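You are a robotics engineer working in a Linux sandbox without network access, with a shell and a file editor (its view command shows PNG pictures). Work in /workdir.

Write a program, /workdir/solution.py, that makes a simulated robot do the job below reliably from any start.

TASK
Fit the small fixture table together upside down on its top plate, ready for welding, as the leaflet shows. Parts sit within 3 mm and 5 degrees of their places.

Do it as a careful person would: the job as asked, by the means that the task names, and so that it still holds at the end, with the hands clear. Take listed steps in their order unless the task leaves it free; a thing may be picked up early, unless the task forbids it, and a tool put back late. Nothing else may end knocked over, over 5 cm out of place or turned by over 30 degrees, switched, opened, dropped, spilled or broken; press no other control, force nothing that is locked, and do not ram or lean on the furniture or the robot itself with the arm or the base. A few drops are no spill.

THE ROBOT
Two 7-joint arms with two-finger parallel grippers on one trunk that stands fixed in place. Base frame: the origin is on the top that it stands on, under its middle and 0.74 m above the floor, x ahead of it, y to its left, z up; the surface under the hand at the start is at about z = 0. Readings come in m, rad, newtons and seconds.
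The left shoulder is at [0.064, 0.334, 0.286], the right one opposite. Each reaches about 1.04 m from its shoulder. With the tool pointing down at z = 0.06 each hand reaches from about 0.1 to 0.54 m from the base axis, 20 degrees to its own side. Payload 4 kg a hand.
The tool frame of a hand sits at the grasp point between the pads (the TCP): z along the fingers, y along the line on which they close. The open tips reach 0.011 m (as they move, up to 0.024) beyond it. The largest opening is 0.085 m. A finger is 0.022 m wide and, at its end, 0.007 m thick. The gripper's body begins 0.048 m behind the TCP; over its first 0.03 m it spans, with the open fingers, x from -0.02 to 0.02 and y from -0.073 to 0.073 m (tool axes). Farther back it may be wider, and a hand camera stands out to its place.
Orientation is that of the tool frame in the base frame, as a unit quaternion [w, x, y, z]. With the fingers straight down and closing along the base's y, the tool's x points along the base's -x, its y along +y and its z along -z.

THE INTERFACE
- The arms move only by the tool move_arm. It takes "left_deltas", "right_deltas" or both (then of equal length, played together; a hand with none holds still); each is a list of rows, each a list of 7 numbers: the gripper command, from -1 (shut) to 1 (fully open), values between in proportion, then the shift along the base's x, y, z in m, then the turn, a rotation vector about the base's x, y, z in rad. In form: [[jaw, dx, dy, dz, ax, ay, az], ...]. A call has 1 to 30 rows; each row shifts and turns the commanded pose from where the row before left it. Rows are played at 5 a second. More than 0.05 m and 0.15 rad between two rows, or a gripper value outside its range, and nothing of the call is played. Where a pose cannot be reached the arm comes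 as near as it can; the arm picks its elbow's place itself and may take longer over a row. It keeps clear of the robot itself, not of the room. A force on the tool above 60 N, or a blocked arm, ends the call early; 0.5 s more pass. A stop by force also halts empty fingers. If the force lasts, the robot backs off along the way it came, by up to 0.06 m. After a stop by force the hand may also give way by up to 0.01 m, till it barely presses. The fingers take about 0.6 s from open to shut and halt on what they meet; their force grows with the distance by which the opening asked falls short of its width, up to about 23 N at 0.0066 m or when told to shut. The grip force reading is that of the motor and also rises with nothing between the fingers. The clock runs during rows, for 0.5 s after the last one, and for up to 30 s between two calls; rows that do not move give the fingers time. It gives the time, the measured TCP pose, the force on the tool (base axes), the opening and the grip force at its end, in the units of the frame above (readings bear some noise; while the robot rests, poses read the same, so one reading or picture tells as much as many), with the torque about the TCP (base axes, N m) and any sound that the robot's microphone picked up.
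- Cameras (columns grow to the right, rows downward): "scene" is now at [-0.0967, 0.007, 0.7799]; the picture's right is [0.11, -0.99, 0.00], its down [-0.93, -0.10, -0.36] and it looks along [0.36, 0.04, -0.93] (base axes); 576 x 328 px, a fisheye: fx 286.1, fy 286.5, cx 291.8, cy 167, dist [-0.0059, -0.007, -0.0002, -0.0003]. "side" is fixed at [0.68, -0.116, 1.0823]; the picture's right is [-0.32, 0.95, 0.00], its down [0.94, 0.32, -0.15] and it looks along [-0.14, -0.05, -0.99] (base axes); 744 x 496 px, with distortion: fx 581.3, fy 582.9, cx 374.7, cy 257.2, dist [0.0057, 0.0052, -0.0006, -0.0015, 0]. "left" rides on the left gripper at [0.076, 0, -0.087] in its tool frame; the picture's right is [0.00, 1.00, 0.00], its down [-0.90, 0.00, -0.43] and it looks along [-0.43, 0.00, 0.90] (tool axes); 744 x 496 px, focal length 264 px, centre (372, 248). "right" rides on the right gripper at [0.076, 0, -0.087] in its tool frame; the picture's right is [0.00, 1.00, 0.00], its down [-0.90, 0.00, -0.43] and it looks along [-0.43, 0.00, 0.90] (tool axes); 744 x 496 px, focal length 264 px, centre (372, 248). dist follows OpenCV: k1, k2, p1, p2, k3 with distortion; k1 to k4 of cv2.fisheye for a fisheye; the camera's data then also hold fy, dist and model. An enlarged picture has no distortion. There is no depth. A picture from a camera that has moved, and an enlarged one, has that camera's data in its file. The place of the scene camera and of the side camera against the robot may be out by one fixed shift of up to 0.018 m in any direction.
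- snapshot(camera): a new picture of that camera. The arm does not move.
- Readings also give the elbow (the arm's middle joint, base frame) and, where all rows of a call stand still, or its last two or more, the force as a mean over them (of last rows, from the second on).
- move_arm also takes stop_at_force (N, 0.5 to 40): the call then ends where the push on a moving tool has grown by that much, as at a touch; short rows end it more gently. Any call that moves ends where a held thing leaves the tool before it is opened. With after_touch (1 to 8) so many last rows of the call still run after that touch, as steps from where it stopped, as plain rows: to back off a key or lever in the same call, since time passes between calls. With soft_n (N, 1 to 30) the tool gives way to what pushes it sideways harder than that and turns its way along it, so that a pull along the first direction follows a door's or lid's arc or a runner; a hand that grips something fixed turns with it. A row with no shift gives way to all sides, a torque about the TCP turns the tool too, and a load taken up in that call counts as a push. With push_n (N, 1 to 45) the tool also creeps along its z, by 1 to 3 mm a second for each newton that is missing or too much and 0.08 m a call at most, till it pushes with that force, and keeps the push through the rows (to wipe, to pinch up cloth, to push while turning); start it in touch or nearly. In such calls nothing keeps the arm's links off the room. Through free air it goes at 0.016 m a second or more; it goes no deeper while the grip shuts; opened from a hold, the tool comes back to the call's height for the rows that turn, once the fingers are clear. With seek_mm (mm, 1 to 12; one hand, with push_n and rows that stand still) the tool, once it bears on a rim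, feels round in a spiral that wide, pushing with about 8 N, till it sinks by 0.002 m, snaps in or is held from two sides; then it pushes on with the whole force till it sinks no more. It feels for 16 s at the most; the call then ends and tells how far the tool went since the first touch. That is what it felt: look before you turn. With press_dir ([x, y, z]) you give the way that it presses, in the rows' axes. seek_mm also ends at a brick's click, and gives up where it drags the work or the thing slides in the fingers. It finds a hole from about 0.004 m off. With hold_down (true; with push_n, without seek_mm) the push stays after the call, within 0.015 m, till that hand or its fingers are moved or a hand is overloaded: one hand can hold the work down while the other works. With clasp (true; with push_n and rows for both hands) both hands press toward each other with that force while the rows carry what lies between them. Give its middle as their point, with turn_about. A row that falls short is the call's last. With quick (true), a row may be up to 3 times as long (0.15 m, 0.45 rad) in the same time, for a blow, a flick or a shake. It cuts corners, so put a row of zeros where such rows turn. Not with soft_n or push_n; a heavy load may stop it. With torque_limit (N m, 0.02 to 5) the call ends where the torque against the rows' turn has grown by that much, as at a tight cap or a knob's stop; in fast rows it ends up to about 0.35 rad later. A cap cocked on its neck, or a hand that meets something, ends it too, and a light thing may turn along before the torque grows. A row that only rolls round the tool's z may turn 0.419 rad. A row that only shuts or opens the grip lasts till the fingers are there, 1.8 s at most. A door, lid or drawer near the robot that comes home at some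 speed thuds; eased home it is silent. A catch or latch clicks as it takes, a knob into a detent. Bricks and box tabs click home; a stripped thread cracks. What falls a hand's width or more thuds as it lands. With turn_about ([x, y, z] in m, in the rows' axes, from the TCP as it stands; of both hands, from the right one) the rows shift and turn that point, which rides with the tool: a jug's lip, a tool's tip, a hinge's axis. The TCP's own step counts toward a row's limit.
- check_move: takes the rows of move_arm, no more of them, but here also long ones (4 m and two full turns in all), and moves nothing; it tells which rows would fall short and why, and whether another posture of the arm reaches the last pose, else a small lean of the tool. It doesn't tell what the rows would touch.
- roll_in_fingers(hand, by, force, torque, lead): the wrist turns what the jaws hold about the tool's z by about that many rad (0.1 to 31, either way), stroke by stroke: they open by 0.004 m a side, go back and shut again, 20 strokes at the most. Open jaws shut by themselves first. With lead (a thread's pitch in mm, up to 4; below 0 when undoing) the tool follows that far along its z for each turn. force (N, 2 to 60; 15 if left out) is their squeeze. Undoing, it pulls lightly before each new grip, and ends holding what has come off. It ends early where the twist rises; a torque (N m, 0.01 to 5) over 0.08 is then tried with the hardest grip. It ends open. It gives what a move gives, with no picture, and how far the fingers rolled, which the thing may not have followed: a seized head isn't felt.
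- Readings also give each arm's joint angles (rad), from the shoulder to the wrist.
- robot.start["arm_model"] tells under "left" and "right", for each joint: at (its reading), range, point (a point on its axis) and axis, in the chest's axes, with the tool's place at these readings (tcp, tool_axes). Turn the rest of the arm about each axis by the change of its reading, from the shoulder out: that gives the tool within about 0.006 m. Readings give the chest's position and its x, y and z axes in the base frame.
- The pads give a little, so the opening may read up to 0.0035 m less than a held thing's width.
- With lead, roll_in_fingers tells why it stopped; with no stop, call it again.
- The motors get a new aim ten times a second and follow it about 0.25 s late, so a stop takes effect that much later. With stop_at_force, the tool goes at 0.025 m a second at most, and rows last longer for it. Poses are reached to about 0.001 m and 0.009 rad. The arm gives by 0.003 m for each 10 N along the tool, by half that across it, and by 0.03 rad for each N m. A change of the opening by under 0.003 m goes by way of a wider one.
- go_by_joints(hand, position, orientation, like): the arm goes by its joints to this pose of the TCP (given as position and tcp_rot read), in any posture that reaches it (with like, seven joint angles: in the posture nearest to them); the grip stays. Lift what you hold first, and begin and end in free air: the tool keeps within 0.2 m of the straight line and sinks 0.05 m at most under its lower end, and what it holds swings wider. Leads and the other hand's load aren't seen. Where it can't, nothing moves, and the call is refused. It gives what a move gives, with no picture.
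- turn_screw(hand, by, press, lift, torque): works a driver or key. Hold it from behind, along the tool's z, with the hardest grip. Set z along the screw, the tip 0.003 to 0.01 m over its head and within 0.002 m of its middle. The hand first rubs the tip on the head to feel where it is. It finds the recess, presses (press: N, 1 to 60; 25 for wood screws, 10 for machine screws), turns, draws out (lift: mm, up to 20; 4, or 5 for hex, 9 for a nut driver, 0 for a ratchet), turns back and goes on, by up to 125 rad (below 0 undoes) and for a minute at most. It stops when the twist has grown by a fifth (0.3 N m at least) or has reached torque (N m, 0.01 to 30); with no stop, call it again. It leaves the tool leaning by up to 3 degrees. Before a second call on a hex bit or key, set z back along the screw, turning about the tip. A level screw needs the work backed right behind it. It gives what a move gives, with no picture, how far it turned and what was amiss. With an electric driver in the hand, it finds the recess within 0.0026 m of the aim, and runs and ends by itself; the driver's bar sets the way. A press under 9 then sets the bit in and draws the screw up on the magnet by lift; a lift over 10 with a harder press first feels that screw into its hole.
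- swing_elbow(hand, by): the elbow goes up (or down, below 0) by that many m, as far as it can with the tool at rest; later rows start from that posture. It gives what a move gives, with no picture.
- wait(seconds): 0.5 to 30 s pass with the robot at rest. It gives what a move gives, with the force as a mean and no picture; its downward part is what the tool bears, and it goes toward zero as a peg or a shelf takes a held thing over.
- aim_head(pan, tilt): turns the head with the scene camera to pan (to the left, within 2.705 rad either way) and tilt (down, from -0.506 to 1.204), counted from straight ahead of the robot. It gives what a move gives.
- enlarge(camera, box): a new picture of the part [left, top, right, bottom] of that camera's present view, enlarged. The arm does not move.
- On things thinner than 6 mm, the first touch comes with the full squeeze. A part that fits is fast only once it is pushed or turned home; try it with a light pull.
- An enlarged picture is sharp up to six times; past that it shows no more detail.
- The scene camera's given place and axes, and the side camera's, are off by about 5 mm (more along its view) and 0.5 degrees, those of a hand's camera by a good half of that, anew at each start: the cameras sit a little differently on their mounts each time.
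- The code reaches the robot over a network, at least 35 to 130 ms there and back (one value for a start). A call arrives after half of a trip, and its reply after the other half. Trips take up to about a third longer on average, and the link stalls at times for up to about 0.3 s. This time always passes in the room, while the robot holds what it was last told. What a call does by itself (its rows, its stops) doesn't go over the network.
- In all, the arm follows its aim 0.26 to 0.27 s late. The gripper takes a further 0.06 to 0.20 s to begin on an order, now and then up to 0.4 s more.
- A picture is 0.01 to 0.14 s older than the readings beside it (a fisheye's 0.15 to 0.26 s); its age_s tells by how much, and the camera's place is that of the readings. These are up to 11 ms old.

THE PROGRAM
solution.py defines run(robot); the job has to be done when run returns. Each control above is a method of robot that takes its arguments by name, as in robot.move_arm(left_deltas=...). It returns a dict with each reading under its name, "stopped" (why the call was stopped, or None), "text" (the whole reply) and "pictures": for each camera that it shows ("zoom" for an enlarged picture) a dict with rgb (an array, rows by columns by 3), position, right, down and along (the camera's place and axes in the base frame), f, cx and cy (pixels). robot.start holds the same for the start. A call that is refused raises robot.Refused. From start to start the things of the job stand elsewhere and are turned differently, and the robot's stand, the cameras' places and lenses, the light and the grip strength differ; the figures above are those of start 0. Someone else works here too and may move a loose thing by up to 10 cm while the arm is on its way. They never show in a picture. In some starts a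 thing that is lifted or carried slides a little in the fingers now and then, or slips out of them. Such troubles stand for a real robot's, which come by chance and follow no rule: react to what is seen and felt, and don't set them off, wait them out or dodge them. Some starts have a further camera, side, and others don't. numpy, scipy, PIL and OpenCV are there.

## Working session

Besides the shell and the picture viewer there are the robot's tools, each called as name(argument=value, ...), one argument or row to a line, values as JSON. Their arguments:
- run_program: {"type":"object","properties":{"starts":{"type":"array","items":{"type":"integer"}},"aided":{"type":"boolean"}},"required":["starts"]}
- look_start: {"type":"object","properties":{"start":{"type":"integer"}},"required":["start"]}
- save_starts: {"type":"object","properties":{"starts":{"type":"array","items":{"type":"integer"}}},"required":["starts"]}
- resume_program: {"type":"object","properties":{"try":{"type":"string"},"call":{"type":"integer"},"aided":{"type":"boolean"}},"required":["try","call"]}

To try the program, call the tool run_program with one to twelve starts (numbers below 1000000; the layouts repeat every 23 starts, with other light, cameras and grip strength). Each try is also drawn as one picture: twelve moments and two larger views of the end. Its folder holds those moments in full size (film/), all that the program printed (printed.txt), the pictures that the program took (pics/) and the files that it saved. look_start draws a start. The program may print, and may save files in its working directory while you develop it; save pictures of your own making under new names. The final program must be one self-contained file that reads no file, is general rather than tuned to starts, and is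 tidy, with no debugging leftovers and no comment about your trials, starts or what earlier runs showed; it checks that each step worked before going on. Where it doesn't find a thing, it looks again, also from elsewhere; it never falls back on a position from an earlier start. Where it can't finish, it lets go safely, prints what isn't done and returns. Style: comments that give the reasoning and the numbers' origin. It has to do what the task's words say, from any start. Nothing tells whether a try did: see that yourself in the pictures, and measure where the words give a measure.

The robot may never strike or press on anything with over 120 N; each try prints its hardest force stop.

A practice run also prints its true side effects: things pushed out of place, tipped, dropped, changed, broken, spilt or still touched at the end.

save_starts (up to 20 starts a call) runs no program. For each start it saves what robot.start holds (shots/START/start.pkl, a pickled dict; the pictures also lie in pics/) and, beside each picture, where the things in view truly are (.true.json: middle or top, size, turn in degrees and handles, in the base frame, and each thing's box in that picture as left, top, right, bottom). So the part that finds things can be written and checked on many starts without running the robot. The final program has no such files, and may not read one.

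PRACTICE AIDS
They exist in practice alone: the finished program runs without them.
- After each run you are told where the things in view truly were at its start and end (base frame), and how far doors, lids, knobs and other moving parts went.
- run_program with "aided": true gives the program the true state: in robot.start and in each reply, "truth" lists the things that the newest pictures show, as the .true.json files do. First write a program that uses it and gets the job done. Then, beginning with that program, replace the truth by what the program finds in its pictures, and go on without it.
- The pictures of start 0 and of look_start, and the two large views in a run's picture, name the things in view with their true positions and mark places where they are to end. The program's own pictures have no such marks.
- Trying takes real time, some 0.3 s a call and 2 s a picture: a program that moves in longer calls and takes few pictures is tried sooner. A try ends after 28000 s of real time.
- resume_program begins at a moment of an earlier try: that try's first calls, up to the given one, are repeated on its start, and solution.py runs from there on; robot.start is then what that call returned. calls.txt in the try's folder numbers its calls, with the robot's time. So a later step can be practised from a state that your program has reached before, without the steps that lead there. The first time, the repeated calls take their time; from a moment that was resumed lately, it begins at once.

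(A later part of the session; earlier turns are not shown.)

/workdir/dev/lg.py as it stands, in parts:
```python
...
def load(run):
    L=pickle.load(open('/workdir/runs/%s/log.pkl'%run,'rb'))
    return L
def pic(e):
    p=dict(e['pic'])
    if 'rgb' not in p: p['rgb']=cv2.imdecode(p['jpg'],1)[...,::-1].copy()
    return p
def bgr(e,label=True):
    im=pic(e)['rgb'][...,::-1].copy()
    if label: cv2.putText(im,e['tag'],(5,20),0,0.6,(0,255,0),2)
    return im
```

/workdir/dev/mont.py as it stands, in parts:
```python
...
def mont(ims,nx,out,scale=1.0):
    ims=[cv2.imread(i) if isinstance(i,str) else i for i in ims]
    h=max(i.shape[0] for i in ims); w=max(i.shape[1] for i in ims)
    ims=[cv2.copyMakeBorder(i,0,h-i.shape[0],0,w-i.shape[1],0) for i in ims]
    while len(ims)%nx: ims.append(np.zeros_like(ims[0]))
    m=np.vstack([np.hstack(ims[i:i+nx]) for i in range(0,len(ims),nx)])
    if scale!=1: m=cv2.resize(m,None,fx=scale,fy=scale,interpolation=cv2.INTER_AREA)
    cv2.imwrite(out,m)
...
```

```bash
cd /workdir; cat dev/a2/core.py; cat dev/a2/job.py
```

```text
import numpy as np, cv2, pickle, time
from scipy.spatial.transform import Rotation
UP=np.array([0,0,1.])
def unit(v):
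    v=np.asarray(v,float); return v/np.linalg.norm(v)
def turn(v): return Rotation.from_rotvec(np.asarray(v,float)).as_matrix()
def rotvec(R): return Rotation.from_matrix(R).as_rotvec()
def wrap(a): return (a+np.pi)%(2*np.pi)-np.pi
def heading(a): return np.array([np.cos(a),np.sin(a),0.])
def down(yaw,lean=0.,roll=0.):
    c,s=np.cos(yaw),np.sin(yaw)
    return np.array([[c,s,0],[s,-c,0],[0,0,-1.]])@turn([roll,0,0])@turn([0,lean,0])
def yaw_of(R): return np.arctan2(R[0,1],-R[1,1])
WRIST=0.3095; SPAN=(0.267,0.721)
class Arm:
    def __init__(s,robot,side,note):
        s.robot,s.side,s.note=robot,side,note
        st=robot.start; m=st['arm_model'][side]; C=np.array(st['chest axes']).T; c=np.array(st['chest position'])
        s.at=np.array(m['at']); s.lo,s.hi=np.array(m['range']).T
        s.pt=np.array(m['point'])@C.T+c; s.ax=np.array([unit(a) for a in np.array(m['axis'])@C.T])
        s.tcp=C@np.array(m['tcp'])+c; s.R=Rotation.from_matrix(C@np.array(m['tool_axes']).T).as_matrix()
        s.shoulder=np.r_[s.pt[0][:2],s.pt[1][2]]
        s.jaw=1.; s.take(st); s.aim=s.pose
    def take(s,r,tag=''):
        s.r=r; w,x,y,z=r[s.side+'_tcp_rot']
        s.pose=np.array(r[s.side+'_position']),Rotation.from_quat([x,y,z,w]).as_matrix()
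        s.note(s,r,tag)
    def fk(s,q):
        q=np.atleast_2d(q); n=len(q); R=np.tile(np.eye(3),(n,1,1)); t=np.zeros((n,3)); P=[];A=[]
        for i in range(7):
            P.append(R@s.pt[i]+t); A.append(R@s.ax[i])
            E=Rotation.from_rotvec((q[:,i]-s.at[i])[:,None]*s.ax[i]).as_matrix()
            t=t+np.einsum('nij,nj->ni',R,s.pt[i]-E@s.pt[i]); R=R@E
        return R@s.tcp+t,R@s.R,np.stack(P,1),np.stack(A,1)
    def elbow_up(s,p,R):
        q=np.array([[s.azimuth(p)*np.sign(s.ax[0][2]),0.5,0,1.4,0,1.2,a] for a in (-2,0,2)],float); free=[0,1,3,4,5,6]
        for k in range(50):
            pp,RR,P,A=s.fk(q)
            e=np.hstack([p-pp,0.3*Rotation.from_matrix(R@RR.transpose(0,2,1)).as_rotvec()])
            J=np.concatenate([np.cross(A,pp[:,None]-P),0.3*A],2).transpose(0,2,1)[:,:,free]
            dq=np.einsum('nji,nj->ni',J,np.linalg.solve(J@J.transpose(0,2,1)+2e-4*np.eye(6),e[...,None])[...,0])
            q[:,free]+=dq/np.maximum(1,np.abs(dq).max(1,keepdims=True)/0.4); q=np.clip(q,s.lo+0.02,s.hi-0.02)
        return q[np.argmin(np.linalg.norm(e,axis=1))]
    def by_joints(s,q):
        p,R,_,_=s.fk(q); x,y,z,w=Rotation.from_matrix(R[0]).as_quat().tolist()
        s.take(s.robot.go_by_joints(hand=s.side,position=p[0].tolist(),orientation=[w,x,y,z],like=np.asarray(q,float).tolist()),'joints'); s.aim=s.pose
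    def park(s): s.by_joints([-0.15*np.sign(s.shoulder[1]*s.ax[0][2]),0.02,0,1.0,0,0.7,0])
    def azimuth(s,p): return np.arctan2(*(p-s.shoulder)[1::-1])
    def span(s,p,R): return np.linalg.norm(p-WRIST*R[:,2]-s.shoulder)
    def twist(s,p,R): return wrap(yaw_of(R)-s.azimuth(p-WRIST*R[:,2]))
    def within_reach(s,p,R):
        ax=unit(np.cross(UP,p-s.shoulder))
        for a in np.arange(0,0.8,0.01):
            for sg in (1,-1):
                Q=turn(ax*a*sg)@R
                if SPAN[0]<=s.span(p,Q)<=SPAN[1]: return Q
        return R
    def follow(s,poses,step=0.045,ang=0.14,tag='',**kw):
        p0,R0=s.aim; rows=[]
        for p,R in poses:
            d,w=p-p0,rotvec(R@R0.T)
            n=int(max(1,np.ceil(np.linalg.norm(d)/step),np.ceil(np.linalg.norm(w)/ang)))
            rows+=[[s.jaw,*(d/n).tolist(),*(w/n).tolist()]]*n; p0,R0=p,R
        s.aim=p0,R0
        while rows:
            s.take(s.robot.move_arm(**{s.side+'_deltas':rows[:30]},**kw),tag); rows=rows[30:]
            if s.r['stopped']: break
        if s.r['stopped'] or 'push_n' in kw: s.aim=s.pose
        e=s.pose[0]-s.aim[0]
        if np.linalg.norm(e)>0.002 and tag=='settle': print('   off',tag,np.round(e*1e3,1),s.r[s.side+'_joint angles'])
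        return not s.r['stopped']
    def line(s,a,b):
        (p0,y0,t0),(p1,y1,t1)=a,b
        n=int(max(1,np.ceil(np.linalg.norm(p1-p0)/0.044),np.ceil(abs(y1-y0)/0.135),np.ceil(np.linalg.norm(t1-t0)/0.1))); out=[]
        for t in np.arange(1,n+1)/n:
            p=p0+(p1-p0)*t; out.append((p,s.within_reach(p,down(y0+(y1-y0)*t)@turn(t0+(t1-t0)*t))))
        return out
    def travel(s,p,R,height,via=None):
        def state(p,R):
            y=yaw_of(R); az=s.azimuth(p); return p,az+wrap(y-az),rotvec(down(y).T@R)
        a,b=state(*s.aim),state(p,R); lift=lambda k:(np.r_[k[0][:2],max(height,k[0][2])],k[1],k[2])
        way=[a,lift(a)]+([] if via is None else [(np.r_[via[:2],height],a[1],b[2])])+[lift(b),b]; out=[]
        for k0,k1 in zip(way,way[1:]):
            if np.linalg.norm(k0[0]-k1[0])+abs(k0[1]-k1[1])+np.linalg.norm(k0[2]-k1[2])>1e-4: out+=s.line(k0,k1)
        return s.follow(out,0.049,0.149,tag='travel') if out else True
    def grip(s,j):
        s.jaw=j; s.follow([s.aim],tag='grip')
    def settle(s):
        s.follow([s.aim],tag='settle')
        if np.linalg.norm(s.pose[0]-s.aim[0])>0.0013: s.aim=s.pose[0],s.aim[1]
class J:
    def __init__(s,robot):
        s.robot=robot; s.log=[]; s.hist=[]; s.truth=robot.start['truth']; s.held=None; s.last=None; s.nlog=0; s.platet=None
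        s.arms={h:Arm(robot,h,s.note) for h in('left','right')}; s.prev=None
    def note(s,arm,r,tag):
        s.r=r; s.see(r['truth']); s.hist.append((tag,{k:v for k,v in r.items() if k not in('pictures','arm_model')}))
        ex=[l for l in r['text'].split('\n') if not l.startswith(('left_','right_','chest','head','time','left joints','right joints','stops so','hardest'))]
        if ex and tag not in('touch','zig',''): print('   !',tag,r['time'],ex[:3])
        if s.held:
            p,R=arm.pose; c=[t for t in r['truth'] if t['name']==s.held]
            if c:
                t=min(c,key=lambda t:np.linalg.norm(t['centre']-p)); k=np.r_[R.T@(t['centre']-p)*1e3,np.degrees(wrap(2*(np.radians(t['yaw'])-yaw_of(R)))/2)]
                if s.last is None or np.abs(k-s.last).max()>1.8 or (t['tilt']>1.5 and tag!='travel'): print('   inhand',tag,r['time'],np.round(k),'tilt',t['tilt'],t['foot_top_z'],r[arm.side+'_opening'],r[arm.side+'_contact_force'],r[arm.side+'_moment']); s.last=k
    def see(s,tr):
        s.truth=tr
        for t in tr:
            if 'plate' in t['name']:
                if s.platet and (np.linalg.norm(np.subtract(t['centre'],s.platet['centre']))>0.0018): print('   PLATE',t['centre'],t['yaw'],s.r['time'])
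                s.platet=t
    def snap(s,tag,box=None,c=None):
        c=c or s.arm.side
        r=s.robot.snapshot(camera=c) if box is None else s.robot.enlarge(camera=c,box=box)
        p=dict(r['pictures'][c if box is None else 'zoom']); s.see(r['truth'])
        p['jpg']=cv2.imencode('.jpg',p.pop('rgb')[...,::-1],[cv2.IMWRITE_JPEG_QUALITY,98,cv2.IMWRITE_JPEG_SAMPLING_FACTOR,cv2.IMWRITE_JPEG_SAMPLING_FACTOR_444])[1]
        s.log.append(dict(tag=tag,cam=c,box=box,pic=p,read={k:v for k,v in s.r.items() if k not in('pictures','truth','arm_model')},truth=r.get('truth'),plate=s.platet))
    def things(s,n):
        if not any(t['name']==n for t in s.truth): s.snap('extra',c='scene')
        return [t for t in s.truth if t['name']==n]
    def near(s,n,p):
        f=lambda t:np.linalg.norm(np.array(t['centre'])[:len(p)]-p)
        if not s.things(n): return None
        if min(map(f,s.things(n)))>0.03: s.snap('extra',c='scene')
        return min(s.things(n),key=f)
    def plate(s):
        y=np.radians(s.platet['yaw']); y=s.yaw+wrap(2*(y-s.yaw))/2; return np.r_[s.platet['centre'][:2],0],y
    def plan(s,c,yaw,z,c2,yaw2,z2,off):
        best=None; a=s.arm
        for f in (0,np.pi):
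          for lean in np.arange(-0.4,0.41,0.05):
            for roll in np.arange(-0.16,0.161,0.01):
              R=down(yaw+f,lean,roll); p=np.r_[c[:2],z]+off*heading(yaw+f)-0.022*np.sin(roll)*heading(yaw+f+np.pi/2)
              if not(SPAN[0]<a.span(p,R) and a.span(p-0.02*down(yaw+f,0,roll)[:,2],R)<SPAN[1]): continue
              for g in (0,np.pi):
                p2=np.r_[c2[:2],z2]+off*heading(yaw2+g); R2=down(yaw2+g,lean)
                if not SPAN[0]<a.span(p2,R2)<SPAN[1]-0.01: continue
                ps=[abs(a.twist(p,R)),abs(a.twist(p2,R2)),abs(a.twist(p2,R))]
                cost=abs(lean)*2+abs(roll)*10+20*max(0,abs(roll)-0.12)+0.1*sum(ps)+5*max(0,max(ps)-2.0)
                if best is None or cost<best[0]: best=(cost,p,R,g,lean,roll,ps,down(yaw+f,0,roll)[:,2])
        return best
    def redo(s,n,c,place,fit,depth):
        t=s.near(n,c)
        if t is None or np.linalg.norm(t['centre']-c)>0.03: print('   LOST'); raise SystemExit
        s.put(n,c,place,fit,depth+1)
    def put(s,n,c,place,fit=True,depth=0):
        a=s.arm; frame='frame' in n; t=s.near(n,c); c=np.array(t['centre']); yaw=np.radians(t['yaw'])
        if t['tilt']>20 or depth>3: print('   CANNOT',t); raise SystemExit
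        z=0.103 if frame else 0.037; z2=z+(0 if not fit else 0.005 if frame else -0.003); off=0.0 if frame else 0.008
        c2,yaw2=place()
        _,p,R,g,lean,roll,ps,out=s.plan(c,yaw,z,c2,yaw2,z2,off)
        if frame and fit and not any(0.003<t['foot_top_z'][0]<0.008 for t in s.things(n)): pass
        print(n,c,'lean %.2f roll %.2f'%(lean,roll),np.round(ps,1),'t',s.r['time'])
        a.jaw=0.2 if frame else -0.5; H=(0.255 if fit else 0.185) if frame else 0.18
        a.travel(p+(0.12 if frame else 0.13)*UP,R,0.17 if not frame else 0.2); a.settle(); s.snap('above '+n)
        t=s.near(n,c)
        if np.linalg.norm(t['centre']-c)>0.003: print('   MOVED',t); return s.put(n,np.array(t['centre']),place,fit,depth+1)
        a.follow(a.line((a.aim[0],yaw_of(R),rotvec(down(yaw_of(R)).T@R)),(p-0.045*out,yaw_of(R),rotvec(down(yaw_of(R)).T@R))),tag='approach')
        a.settle(); a.follow([(p,R)],step=0.015,tag='approach')
        t=s.near(n,c)
        if np.linalg.norm(t['centre']-c)>0.004: print('   MOVED late',t); return s.put(n,np.array(t['centre']),place,fit,depth+1)
        s.held=n; s.last=None; a.grip(-1); s.snap('gripped '+n)
        a.follow([(p-0.022*out,a.within_reach(p-0.022*out,R))],step=0.008,tag='lift')
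        def goal():
            c2,yaw2=place(); return np.r_[c2[:2],z2]+off*heading(yaw2+g),down(yaw2+g,lean)
        def lost():
            if a.r[a.side+'_opening']<0.002 or (frame and a.r[a.side+'_opening']<0.02):
                print('   DROPPED',a.r['time'],a.r['stopped']); s.held=None; s.snap('dropped'); a.travel(np.r_[a.aim[0][:2],0.3],a.aim[1],0.3); s.snap('dropped'); s.snap('dropped',c='scene'); print(s.things(n)); return True
        p2,R2=goal()
        if frame and fit and sum(t['foot_top_z'][0]>0.003 and t['foot_top_z'][0]<0.008 for t in s.things(n))>0: H=0.255
        if not lost(): a.travel(np.r_[p2[:2],H],R2,H,via=(c2+0.04*unit(c2-s.plate()[0]) if frame else s.plate()[0]) if fit else None)
        if s.held is None or lost(): return s.redo(n,c,place,fit,depth)
        a.settle(); s.snap('over '+n); p2,R2=goal()
        up=0.028+(0 if not fit else 0.036 if frame else 0.004 if 'long' in n else 0.036)
        a.follow([(p2+up*UP,R2)],step=0.03,tag='hover'); a.settle()
        if lost(): return s.redo(n,c,place,fit,depth)
        if fit: s.snap('hover '+n)
        p2,R2=goal(); u,v=down(yaw_of(R2))[:,:2].T
        t=s.near(n,a.pose[0]); sl=(a.pose[0]-t['centre'])@u-off
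        if abs(sl)>0.002: print('   slid',sl); p2=p2+sl*u
        a.follow([(p2+up*UP,R2),(p2-0.004*UP,R2)],step=0.005,tag='touch',stop_at_force=5)
        rel=lambda:np.round((a.pose[0]-p2)@np.array([u,v,UP]).T*1e3,1)
        print('   touch',rel(),a.r[a.side+'_contact_force'],a.r[a.side+'_moment'],bool(a.r['stopped']))
        for ox in (0,1.2,-1.2,0,2.2,-2.2):
            t=s.near(n,a.pose[0])
            if not fit or t['foot_top_z'][1]<(0.1215 if frame else 0.0425): break
            path=[np.r_[p2[:2],a.aim[0][2]]+1e-3*(ox*u+y*v) for y in (0.9,1.8,0.9,0,-0.9,-1.8,-0.9,0)]
            a.follow([(q,R2) for q in path],tag='zig',push_n=6,press_dir=[0,0,-1])
            print('   zig',ox,rel(),a.r[a.side+'_contact_force'],a.r[a.side+'_moment'],a.r['stopped'])
        else: print('   NOT SEATED'); s.snap('stuck'); s.snap('stuck',c='scene'); raise SystemExit
        s.held=None; a.grip(0.1 if frame else -0.65); q,Q=a.aim; a.follow([(q+0.03*UP,Q),(q+(0.08 if frame else 0.13)*UP,Q)],step=0.03,tag='leave')
        a.settle(); s.snap('placed '+n); t=s.near(n,p2); print('   placed',t['centre'],t['yaw'],t['tilt'],t['foot_top_z'],'want',np.round(place()[0],4))
def segdist(a,b): return np.min(np.linalg.norm(a[:,None]-b[None],axis=2))
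def run(robot):
    s=J(robot)
    try: job(s)
    except SystemExit: pass
    finally: pickle.dump(s.log,open('log.pkl','wb')); pickle.dump(s.hist,open('hist.pkl','wb'))
def job(s):
    robot=s.robot
    for h in ('left','right'): s.arms[h].park()
    C=np.r_[s.platet['centre'][:2],0]; s.yaw=np.radians(s.platet['yaw']); a=s.arm=s.arms['left' if C[1]>0 else 'right']
    a.take(robot.aim_head(pan=0.0,tilt=1.1)); s.snap('survey',[132,7,452,327],c='scene'); s.snap('survey',c='scene')
    az=a.azimuth(C); a.by_joints(a.elbow_up(C+0.25*UP,down(az,0.3))); a.settle(); s.snap('cal')
    for dy,z,lean in ((-1.3,0.15,0.3),(0,0.10,0.1),(1.3,0.15,0.2)):
        C,_=s.plate(); a.travel(C+z*UP,down(az+dy,lean),0.1); a.settle(); s.snap('cal')
    s.snap('extra',c='scene'); C,yaw=s.plate()
    if np.mean([(np.array(t['centre'])-C)@heading(yaw+np.pi/2) for t in s.things('red leg frame')])<0: s.yaw=yaw=yaw+np.pi
    u,v=heading(yaw),heading(yaw+np.pi/2)
    fr=sorted(s.things('red leg frame'),key=lambda t:-(np.array(t['centre'])-C)@v)
    for t in fr:
        c=np.r_[t['centre'][:2],0]; d=heading(np.radians(t['yaw'])); pts=c+np.linspace(-0.0975,0.0975,20)[:,None]*d
        keep=[C+0.092*v+k*0.01*v+j*0.028*u for k in range(8) for j in (-1,0,1)]
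        for r in s.things('long rib')+s.things('short rib'): keep+=[np.r_[r['centre'][:2],0]+k*0.011*u+j*0.028*v for k in range(-6,7) for j in(-1,0,1)]
        if segdist(pts,np.array(keep))<0.015+0.01:
            o=[np.r_[x['centre'][:2],0] for x in s.things('red leg frame') if np.linalg.norm(np.array(x['centre'])[:2]-c[:2])>0.01][0]
            c2=C+0.2*v+u*(((o-C)@u)+0.225*np.sign((c-o)@u)) if abs((c-o)@u)<0.225 else C+0.2*v+u*((c-C)@u)
            c2=c2 if (c2-C)@u*np.sign((np.mean([r['centre'] for r in s.things('long rib')],0)-C)@u)<0.11 else c2-u*((c2-C)@u)+0.11*u*np.sign((c2-C)@u); print('clear frame',c,c2); s.put('red leg frame',c+0.058*UP,lambda:(c2,yaw),fit=False); s.snap('extra',c='scene')
    for n,places in (('long rib',[(0,y,0) for y in (-0.0565,0.0565,-0.092,0.092)]),('short rib',[(x,0,np.pi/2) for x in (-0.1015,0.1015,-0.137,0.137)]),('red leg frame',[(x,0,np.pi/2) for x in (-0.11925,0.11925)])):
        s.snap('all',c='scene')
        cs=sorted([np.array(t['centre']) for t in s.things(n)],key=lambda c:np.linalg.norm(c-C))
        for c,(x,y,an) in zip(cs,places):
            def place():
                P,w=s.plate(); return P+x*heading(w)+y*heading(w+np.pi/2),w+an
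            s.put(n,c,place)
    a.travel(C+0.25*UP,down(az,0.3),0.25); s.snap('end')
```

```bash
cd /workdir; cat dev/lg.py dev/pf0.py dev/a2/e2.py dev/mont.py
```

```text
import pickle,cv2,numpy as np,sys,glob
sys.path.insert(0,'/workdir/dev')
from mont import mont
def load(run):
    L=pickle.load(open('/workdir/runs/%s/log.pkl'%run,'rb'))
    return L
def pic(e):
    p=dict(e['pic'])
    if 'rgb' not in p: p['rgb']=cv2.imdecode(p['jpg'],1)[...,::-1].copy()
    return p
def bgr(e,label=True):
    im=pic(e)['rgb'][...,::-1].copy()
    if label: cv2.putText(im,e['tag'],(5,20),0,0.6,(0,255,0),2)
    return im
from scipy.ndimage import map_coordinates, gaussian_filter1d
from scipy.optimize import least_squares
G0=np.array([0.0565,0.092,0.1015,0.137,0.06,0.026,0.0113,0.0025,0.025,0.075,0.008,0.0113])
def plate_model(g=G0):
    P=[];N=[]
    def rect(cx,cy,a,b,sg,na,nb):
        for s in (-1,1):
            for t in np.linspace(-1,1,na+2)[1:-1]: P.append([cx+t*a,cy+s*b]);N.append([0,s*sg])
            for t in np.linspace(-1,1,nb+2)[1:-1]: P.append([cx+s*a,cy+t*b]);N.append([s*sg,0])
    rect(0,0,.15,.105,1,60,42)
    for sx in (-1,1):
        for sy in (-1,1):
            for y in g[:2]: rect(sx*g[4],sy*y,g[6],g[7],-1,7,1)
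            for x in g[2:4]: rect(sx*x,sy*g[5],g[7],g[11],-1,1,7)
            for x in g[8:10]:
                for a in np.arange(20)*np.pi/10:
                    P.append([sx*x+g[10]*np.cos(a),sy*g[8]+g[10]*np.sin(a)]);N.append([-np.cos(a),-np.sin(a)])
    P=np.array(P);N=np.array(N,float)
    return np.c_[P,np.full(len(P),0.005)],np.c_[N,np.zeros(len(N))]
def camof(p): return np.array(p['position']),Rot.from_matrix(np.array([p['right'],p['down'],p['along']]).T).as_matrix()
def proj(p,c,R,X):
    x=(X-c)@R; return np.c_[p['cx']+p['f']*x[:,0]/x[:,2],p['cy']+p['f']*x[:,1]/x[:,2]]
def measure(p,c,R,P,N,rad,off=0.0):
    sig=p['rgb'][...,0].astype(np.float32)-p['rgb'][...,2]
    vis=((c-P)*N).sum(1)>0; P=P.copy(); P[vis,2]-=0.005
    T=np.cross(N,[0,0,1]); u=proj(p,c,R,P); t=proj(p,c,R,P+1e-4*T)-u; t/=np.linalg.norm(t,axis=1)[:,None]
    n=np.c_[-t[:,1],t[:,0]]; n*=np.sign(((proj(p,c,R,P+1e-4*N)-u)*n).sum(1))[:,None]
    s=np.arange(-rad-3,rad+3.01,0.5); pts=u[:,None]+s[None,:,None]*n[:,None]
    pr=sum(map_coordinates(sig,[pts[...,1]+k*t[:,1:2]-off,pts[...,0]+k*t[:,0:1]-off],order=1,mode='nearest') for k in (-1,0,1))/3
    g=gaussian_filter1d(pr,1.6,axis=1,order=1)[:,5:-5]; s=s[5:-5]
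    i=np.clip(g.argmax(1),1,len(s)-2); r=np.arange(len(i)); a,b,cc=g[r,i-1],g[r,i],g[r,i+1]
    d=s[i]+0.25*(a-cc)/np.minimum(a-2*b+cc,-1e-6)
    h,w=sig.shape
    ok=(u[:,0]>4)&(u[:,0]<w-5)&(u[:,1]>4)&(u[:,1]<h-5)&(b>2.5)&(b>=a)&(b>=cc)&(((P-c)@R)[:,2]>0)
    return ok,vis,u+d[:,None]*n,n,P
def fitcam(p,P,N,c,R,rads=(12,6,3,2),toponly=False):
    for rad in rads:
        ok,vis,m,n,Q=measure(p,c,R,P,N,rad*p['f']/264.3)
        if toponly and rad<=3: ok&=~vis
        f=lambda x:((proj(p,c+x[:3],R@rv(x[3:]),Q[ok])-m[ok])*n[ok]).sum(1)
        s=least_squares(f,np.zeros(6),loss='cauchy',f_scale=rad/6*p['f']/264.3,x_scale=1e-3)
        c=c+s.x[:3];R=R@rv(s.x[3:])
    return c,R,ok,vis,m,n,s.fun
class J:
    def __init__(s,robot):
        s.robot=robot; s.log=[]; s.hist=[]; s.truth=robot.start['truth']; s.held=None; s.last=None; s.nlog=0; s.platet=None
        s.arms={h:Arm(robot,h,s.note) for h in('left','right')}; s.prev=None
    def note(s,arm,r,tag):
        s.r=r; s.see(r['truth']); s.hist.append((tag,{k:v for k,v in r.items() if k not in('pictures','arm_model')}))
        ex=[l for l in r['text'].split('\n') if not l.startswith(('left_','right_','chest','head','time','left joints','right joints','stops so','hardest'))]
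        if ex and tag not in('touch','zig',''): print('   !',tag,r['time'],ex[:3])
        if s.held:
            p,R=arm.pose; c=[t for t in r['truth'] if t['name']==s.held]
            if c:
                t=min(c,key=lambda t:np.linalg.norm(t['centre']-p)); k=np.r_[R.T@(t['centre']-p)*1e3,np.degrees(wrap(2*(np.radians(t['yaw'])-yaw_of(R)))/2)]
                if s.last is None or np.abs(k-s.last).max()>1.8 or (t['tilt']>1.5 and tag!='travel'): print('   inhand',tag,r['time'],np.round(k),'tilt',t['tilt'],t['foot_top_z'],r[arm.side+'_opening'],r[arm.side+'_contact_force'],r[arm.side+'_moment']); s.last=k
    def see(s,tr):
        s.truth=tr
        for t in tr:
            if 'plate' in t['name']:
                if s.platet and (np.linalg.norm(np.subtract(t['centre'],s.platet['centre']))>0.0018): print('   PLATE',t['centre'],t['yaw'],s.r['time'])
                s.platet=t
    def snap(s,tag,box=None,c=None):
        c=c or s.arm.side
        r=s.robot.snapshot(camera=c) if box is None else s.robot.enlarge(camera=c,box=box)
        p=dict(r['pictures'][c if box is None else 'zoom']); s.see(r['truth'])
        p['jpg']=cv2.imencode('.jpg',p.pop('rgb')[...,::-1],[cv2.IMWRITE_JPEG_QUALITY,98,cv2.IMWRITE_JPEG_SAMPLING_FACTOR,cv2.IMWRITE_JPEG_SAMPLING_FACTOR_444])[1]
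        s.log.append(dict(tag=tag,cam=c,box=box,pic=p,read={k:v for k,v in s.r.items() if k not in('pictures','truth','arm_model')},truth=r.get('truth'),plate=s.platet))
    def things(s,n):
        if not any(t['name']==n for t in s.truth): s.snap('extra',c='scene')
        return [t for t in s.truth if t['name']==n]
    def near(s,n,p):
        f=lambda t:np.linalg.norm(np.array(t['centre'])[:len(p)]-p)
        if not s.things(n): return None
        if min(map(f,s.things(n)))>0.03: s.snap('extra',c='scene')
        return min(s.things(n),key=f)
    def plate(s):
        y=np.radians(s.platet['yaw']); y=s.yaw+wrap(2*(y-s.yaw))/2; return np.r_[s.platet['centre'][:2],0],y
    def plan(s,c,yaw,z,c2,yaw2,z2,off):
        best=None; a=s.arm
        for f in (0,np.pi):
          for lean in np.arange(-0.4,0.41,0.05):
            for roll in np.arange(-0.16,0.161,0.01):
              R=down(yaw+f,lean,roll); p=np.r_[c[:2],z]+off*heading(yaw+f)-0.022*np.sin(roll)*heading(yaw+f+np.pi/2)
              if not(SPAN[0]<a.span(p,R) and a.span(p-0.02*down(yaw+f,0,roll)[:,2],R)<SPAN[1]): continue
              for g in (0,np.pi):
                p2=np.r_[c2[:2],z2]+off*heading(yaw2+g); R2=down(yaw2+g,lean)
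                if not SPAN[0]<a.span(p2,R2)<SPAN[1]-0.01: continue
                ps=[abs(a.twist(p,R)),abs(a.twist(p2,R2)),abs(a.twist(p2,R))]
                cost=abs(lean)*2+abs(roll)*10+20*max(0,abs(roll)-0.12)+0.1*sum(ps)+5*max(0,max(ps)-2.0)
                if best is None or cost<best[0]: best=(cost,p,R,g,lean,roll,ps,down(yaw+f,0,roll)[:,2])
        return best
    def redo(s,n,c,place,fit,depth):
        t=s.near(n,c)
        if t is None or np.linalg.norm(t['centre']-c)>0.03: print('   LOST'); raise SystemExit
        s.put(n,c,place,fit,depth+1)
    def put(s,n,c,place,fit=True,depth=0):
        a=s.arm; frame='frame' in n; t=s.near(n,c); c=np.array(t['centre']); yaw=np.radians(t['yaw'])
        if t['tilt']>20 or depth>3: print('   CANNOT',t); raise SystemExit
        z=0.103 if frame else 0.037; z2=z+(0 if not fit else 0.005 if frame else -0.003); off=0.0 if frame else 0.008
        c2,yaw2=place()
        _,p,R,g,lean,roll,ps,out=s.plan(c,yaw,z,c2,yaw2,z2,off)
        if frame and fit and not any(0.003<t['foot_top_z'][0]<0.008 for t in s.things(n)): pass
        print(n,c,'lean %.2f roll %.2f'%(lean,roll),np.round(ps,1),'t',s.r['time'])
        a.jaw=0.2 if frame else -0.5; H=(0.255 if fit else 0.185) if frame else 0.18
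        a.travel(p+(0.12 if frame else 0.13)*UP,R,0.17 if not frame else 0.2); a.settle(); s.snap('above '+n)
        t=s.near(n,c)
        if np.linalg.norm(t['centre']-c)>0.003: print('   MOVED',t); return s.put(n,np.array(t['centre']),place,fit,depth+1)
        a.follow(a.line((a.aim[0],yaw_of(R),rotvec(down(yaw_of(R)).T@R)),(p-0.045*out,yaw_of(R),rotvec(down(yaw_of(R)).T@R))),tag='approach')
        a.settle(); a.follow([(p,R)],step=0.015,tag='approach')
        t=s.near(n,c)
        if np.linalg.norm(t['centre']-c)>0.004: print('   MOVED late',t); return s.put(n,np.array(t['centre']),place,fit,depth+1)
        s.held=n; s.last=None; a.grip(-1); s.snap('gripped '+n)
        a.follow([(p-0.022*out,a.within_reach(p-0.022*out,R))],step=0.008,tag='lift')
        def goal():
            c2,yaw2=place(); return np.r_[c2[:2],z2]+off*heading(yaw2+g),down(yaw2+g,lean)
        def lost():
            if a.r[a.side+'_opening']<0.002 or (frame and a.r[a.side+'_opening']<0.02):
                print('   DROPPED',a.r['time'],a.r['stopped']); s.held=None; s.snap('dropped'); a.travel(np.r_[a.aim[0][:2],0.3],a.aim[1],0.3); s.snap('dropped'); s.snap('dropped',c='scene'); print(s.things(n)); return True
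        p2,R2=goal()
        if frame and fit and sum(t['foot_top_z'][0]>0.003 and t['foot_top_z'][0]<0.008 for t in s.things(n))>0: H=0.255
        if not lost(): a.travel(np.r_[p2[:2],H],R2,H,via=(c2+0.04*unit(c2-s.plate()[0]) if frame else s.plate()[0]) if fit else None)
        if s.held is None or lost(): return s.redo(n,c,place,fit,depth)
        a.settle(); s.snap('over '+n); p2,R2=goal()
        up=0.028+(0 if not fit else 0.036 if frame else 0.004 if 'long' in n else 0.036)
        a.follow([(p2+up*UP,R2)],step=0.03,tag='hover'); a.settle()
        if lost(): return s.redo(n,c,place,fit,depth)
        if fit: s.snap('hover '+n)
        p2,R2=goal(); u,v=down(yaw_of(R2))[:,:2].T
        t=s.near(n,a.pose[0]); sl=(a.pose[0]-t['centre'])@u-off
        if abs(sl)>0.002: print('   slid',sl); p2=p2+sl*u
        a.follow([(p2+up*UP,R2),(p2-0.004*UP,R2)],step=0.005,tag='touch',stop_at_force=5)
        rel=lambda:np.round((a.pose[0]-p2)@np.array([u,v,UP]).T*1e3,1)
        print('   touch',rel(),a.r[a.side+'_contact_force'],a.r[a.side+'_moment'],bool(a.r['stopped']))
        for ox in (0,1.2,-1.2,0,2.2,-2.2):
            t=s.near(n,a.pose[0])
            if not fit or t['foot_top_z'][1]<(0.1215 if frame else 0.0425): break
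            path=[np.r_[p2[:2],a.aim[0][2]]+1e-3*(ox*u+y*v) for y in (0.9,1.8,0.9,0,-0.9,-1.8,-0.9,0)]
            a.follow([(q,R2) for q in path],tag='zig',push_n=6,press_dir=[0,0,-1])
            print('   zig',ox,rel(),a.r[a.side+'_contact_force'],a.r[a.side+'_moment'],a.r['stopped'])
        else: print('   NOT SEATED'); s.snap('stuck'); s.snap('stuck',c='scene'); raise SystemExit
        s.held=None; a.grip(0.1 if frame else -0.65); q,Q=a.aim; a.follow([(q+0.03*UP,Q),(q+(0.08 if frame else 0.13)*UP,Q)],step=0.03,tag='leave')
        a.settle(); s.snap('placed '+n); t=s.near(n,p2); print('   placed',t['centre'],t['yaw'],t['tilt'],t['foot_top_z'],'want',np.round(place()[0],4))

CAM_P=np.array([0.076,0,-0.087]); CAM_R=np.array([[0,1,0],[-0.9028,0,-0.4301],[-0.4301,0,0.9028]]).T
def cam_pose(eye,target,xdir):
    a=unit(np.asarray(target)-eye); d=-np.asarray(xdir,float); d=unit(d-a*(d@a)); r=np.cross(d,a)
    R=np.array([r,d,a]).T@CAM_R.T
    return np.asarray(eye)-R@CAM_P,R
def run(robot):
    s=J(robot); a=s.arm=s.arms['left']; a.jaw=1
    def look(eye,t,x,tag):
        p,R=cam_pose(np.array(eye),t,x); a.travel(p,R,0.22); s.snap(tag); s.snap(tag,[186,124,558,372])
    look([0.717,0.177,0.26],[0.70,0.177,0.02],[1,0,0],'long')
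    s.snap('longz',[372,150,558,274]); s.snap('longz',[186,150,372,274])
    look([0.717,0.177,0.30],[0.717,0.177,0.02],[0,-1,0],'long')
    look([0.40,0.135,0.19],[0.217,0.135,0.02],[1,0,0],'short')
    s.snap('shortz',[262,175,482,321])
    look([0.55,0.15,0.24],[0.547,0.32,0.06],[0,-1,0],'frame')
    look([0.55,0.30,0.34],[0.547,0.32,0.06],[0,-1,0],'frame')
    pickle.dump(s.log,open('log.pkl','wb'))
import cv2,sys,numpy as np
def mont(ims,nx,out,scale=1.0):
    ims=[cv2.imread(i) if isinstance(i,str) else i for i in ims]
    h=max(i.shape[0] for i in ims); w=max(i.shape[1] for i in ims)
    ims=[cv2.copyMakeBorder(i,0,h-i.shape[0],0,w-i.shape[1],0) for i in ims]
    while len(ims)%nx: ims.append(np.zeros_like(ims[0]))
    m=np.vstack([np.hstack(ims[i:i+nx]) for i in range(0,len(ims),nx)])
    if scale!=1: m=cv2.resize(m,None,fx=scale,fy=scale,interpolation=cv2.INTER_AREA)
    cv2.imwrite(out,m)
if __name__=='__main__': mont(sys.argv[3:],int(sys.argv[1]),'/tmp/a.png',float(sys.argv[2]))
```

```bash
cd /workdir/dev; cat base.py | head -50; python -c "
from lg import *
L=load('013_start5')
for i,e in enumerate(L): print(i,e['tag'],e['cam'],e['box'],end=' | ')
print(L[0]['pic'].keys()); print({k:v for k,v in L[0]['pic'].items() if k!='jpg'}); print({k:v for k,v in L[1]['pic'].items() if k!='jpg'}); print(L[1]['truth'][:3])
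cv2.imwrite('/tmp/a.png',bgr(L[0]))
print(pic(L[0])['rgb'].shape)
L=load('015_start10')
mont([bgr(L[i]) for i in (1,2,7,8,10,12)],2,'/tmp/b.png')
"
```

```text
import numpy as np, pickle, cv2, time
from scipy.spatial.transform import Rotation as Rot
def unit(v):
    v=np.asarray(v,float); return v/np.linalg.norm(v)
def quat_R(q): return Rot.from_quat([q[1],q[2],q[3],q[0]]).as_matrix()
def R_quat(R):
    q=Rot.from_matrix(R).as_quat(); return [float(q[3]),float(q[0]),float(q[1]),float(q[2])]
def rv(v): return Rot.from_rotvec(np.asarray(v,float)).as_matrix()
def down(yaw):
    c,s=np.cos(yaw),np.sin(yaw)
    return np.array([[c,s,0],[s,-c,0],[0,0,-1.]])
CAM_P=np.array([0.076,0,-0.087])
CAM_R=np.array([[0,1,0],[-0.9028,0,-0.4301],[-0.4301,0,0.9028]]).T
class B:
    def __init__(s,robot):
        s.robot=robot; s.r=robot.start; s.jaw={'left':1,'right':1}; s.log=[]
    def pose(s,h): return np.array(s.r[h+'_position']),quat_R(s.r[h+'_tcp_rot'])
    def go(s,h,p,R,step=0.04,ang=0.12,jaw=None,pad=1,**kw):
        p0,R0=s.pose(h)
        if jaw is not None: s.jaw[h]=jaw
        d=np.asarray(p)-p0; w=Rot.from_matrix(R@R0.T).as_rotvec()
        n=int(max(1,np.ceil(np.linalg.norm(d)/step),np.ceil(np.linalg.norm(w)/ang)))
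        rows=[[s.jaw[h],*map(float,d/n),*map(float,w/n)]]*n+[[s.jaw[h],0,0,0,0,0,0]]*pad
        while rows:
            s.r=s.robot.move_arm(**{h+'_deltas':rows[:30]},**kw); rows=rows[30:]
            if s.r['stopped']: print('STOP',s.r['stopped']); break
        p1,R1=s.pose(h)
        print(h,'at',p1,'err mm',np.round((p1-p)*1e3,1),'deg',np.round(Rot.from_matrix(R1@R.T).as_rotvec(degrees=True),2),'F',s.r[h+'_contact_force'],s.r[h+'_moment'],'q',s.r[h+'_joint angles'],'open',s.r[h+'_opening'],s.r[h+'_grasp_force'])
        return s.r
    def snap(s,c,tag='',box=None):
        r=s.robot.snapshot(camera=c) if box is None else s.robot.enlarge(camera=c,box=box)
        p=r['pictures'][c if box is None else 'zoom']
        s.log.append(dict(tag=tag,cam=c,box=box,pic=p,read={k:v for k,v in s.r.items() if k not in('pictures',)},truth=r.get('truth')))
        return p
    def save(s,n='log.pkl'): pickle.dump(s.log,open(n,'wb'))
def cam_pose(eye,target,xdir):
    """tool pose that puts the camera at eye, looking at target; picture's up towards xdir"""
    a=unit(np.asarray(target)-eye); d=-np.asarray(xdir,float); d=unit(d-a*(d@a)); r=np.cross(d,a)
    Rc=np.array([r,d,a]).T; R=Rc@CAM_R.T
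    return np.asarray(eye)-R@CAM_P,R
0 survey scene [132, 7, 452, 327] | 1 survey scene None | 2 cal left None | 3 cal left None | 4 cal left None | 5 cal left None | 6 extra scene None | 7 above red leg frame left None | 8 gripped red leg frame left None | 9 over red leg frame left None | 10 extra scene None | 11 extra scene None | 12 placed red leg frame left None | 13 extra scene None | 14 extra scene None | 15 all scene None | 16 above long rib left None | 17 gripped long rib left None | 18 over long rib left None | 19 hover long rib left None | 20 placed long rib left None | 21 above long rib left None | 22 gripped long rib left None | 23 over long rib left None | 24 hover long rib left None | 25 placed long rib left None | 26 above long rib left None | 27 gripped long rib left None | 28 over long rib left None | 29 hover long rib left None | 30 placed long rib left None | 31 above long rib left None | 32 gripped long rib left None | 33 over long rib left None | 34 hover long rib left None | 35 placed long rib left None | 36 all scene None | 37 above short rib left None | 38 gripped short rib left None | 39 over short rib left None | 40 hover short rib left None | 41 placed short rib left None | 42 above short rib left None | 43 gripped short rib left None | 44 over short rib left None | 45 hover short rib left None | 46 placed short rib left None | 47 above short rib left None | 48 gripped short rib left None | 49 dropped left None | 50 dropped left None | 51 dropped scene None | 52 above short rib left None | 53 gripped short rib left None | 54 over short rib left None | 55 hover short rib left None | 56 placed short rib left None | 57 above short rib left None | 58 gripped short rib left None | 59 over short rib left None | 60 hover short rib left None | 61 placed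 short rib left None | 62 all scene None | 63 above red leg frame left None | 64 gripped red leg frame left None | 65 over red leg frame left None | 66 hover red leg frame left None | 67 extra scene None | 68 extra scene None | 69 extra scene None | 70 extra scene None | 71 extra scene None | 72 placed red leg frame left None | 73 extra scene None | 74 above red leg frame left None | 75 gripped red leg frame left None | 76 over red leg frame left None | 77 hover red leg frame left None | 78 extra scene None | 79 extra scene None | 80 placed red leg frame left None | 81 extra scene None | 82 end left None | dict_keys(['position', 'right', 'down', 'along', 'f', 'cx', 'cy', 'age_s', 'jpg'])
{'position': array([-8.710e-02,  1.000e-04,  7.867e-01]), 'right': array([ 0.0015, -1.    ,  0.    ]), 'down': array([-0.891 , -0.0013, -0.454 ]), 'along': array([ 4.54e-01,  7.00e-04, -8.91e-01]), 'f': 398.8, 'cx': 287.4, 'cy': 287.8, 'age_s': 0.206}
{'position': array([-8.710e-02,  1.000e-04,  7.867e-01]), 'right': array([ 0.0014, -1.    ,  0.    ]), 'down': array([-0.891 , -0.0013, -0.454 ]), 'along': array([ 4.54e-01,  6.00e-04, -8.91e-01]), 'f': 286.1, 'cx': 291.8, 'cy': 167.0, 'fy': 286.5, 'dist': array([-0.0059, -0.007 , -0.0002, -0.0003]), 'model': 'fisheye', 'age_s': 0.186}
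[{'name': 'long rib', 'centre': [0.817, 0.175, 0.024], 'size': [0.296, 0.004, 0.04], 'yaw': -90.0, 'tilt': 0, 'foot_top_z': [0.004, 0.044]}, {'name': 'short rib', 'centre': [0.217, 0.135, 0.024], 'size': [0.206, 0.004, 0.04], 'yaw': -90.0, 'tilt': 0, 'foot_top_z': [0.004, 0.044]}, {'name': 'long rib', 'centre': [0.772, 0.175, 0.024], 'size': [0.296, 0.004, 0.04], 'yaw': -90.0, 'tilt': 0, 'foot_top_z': [0.004, 0.044]}]
(576, 576, 3)
```

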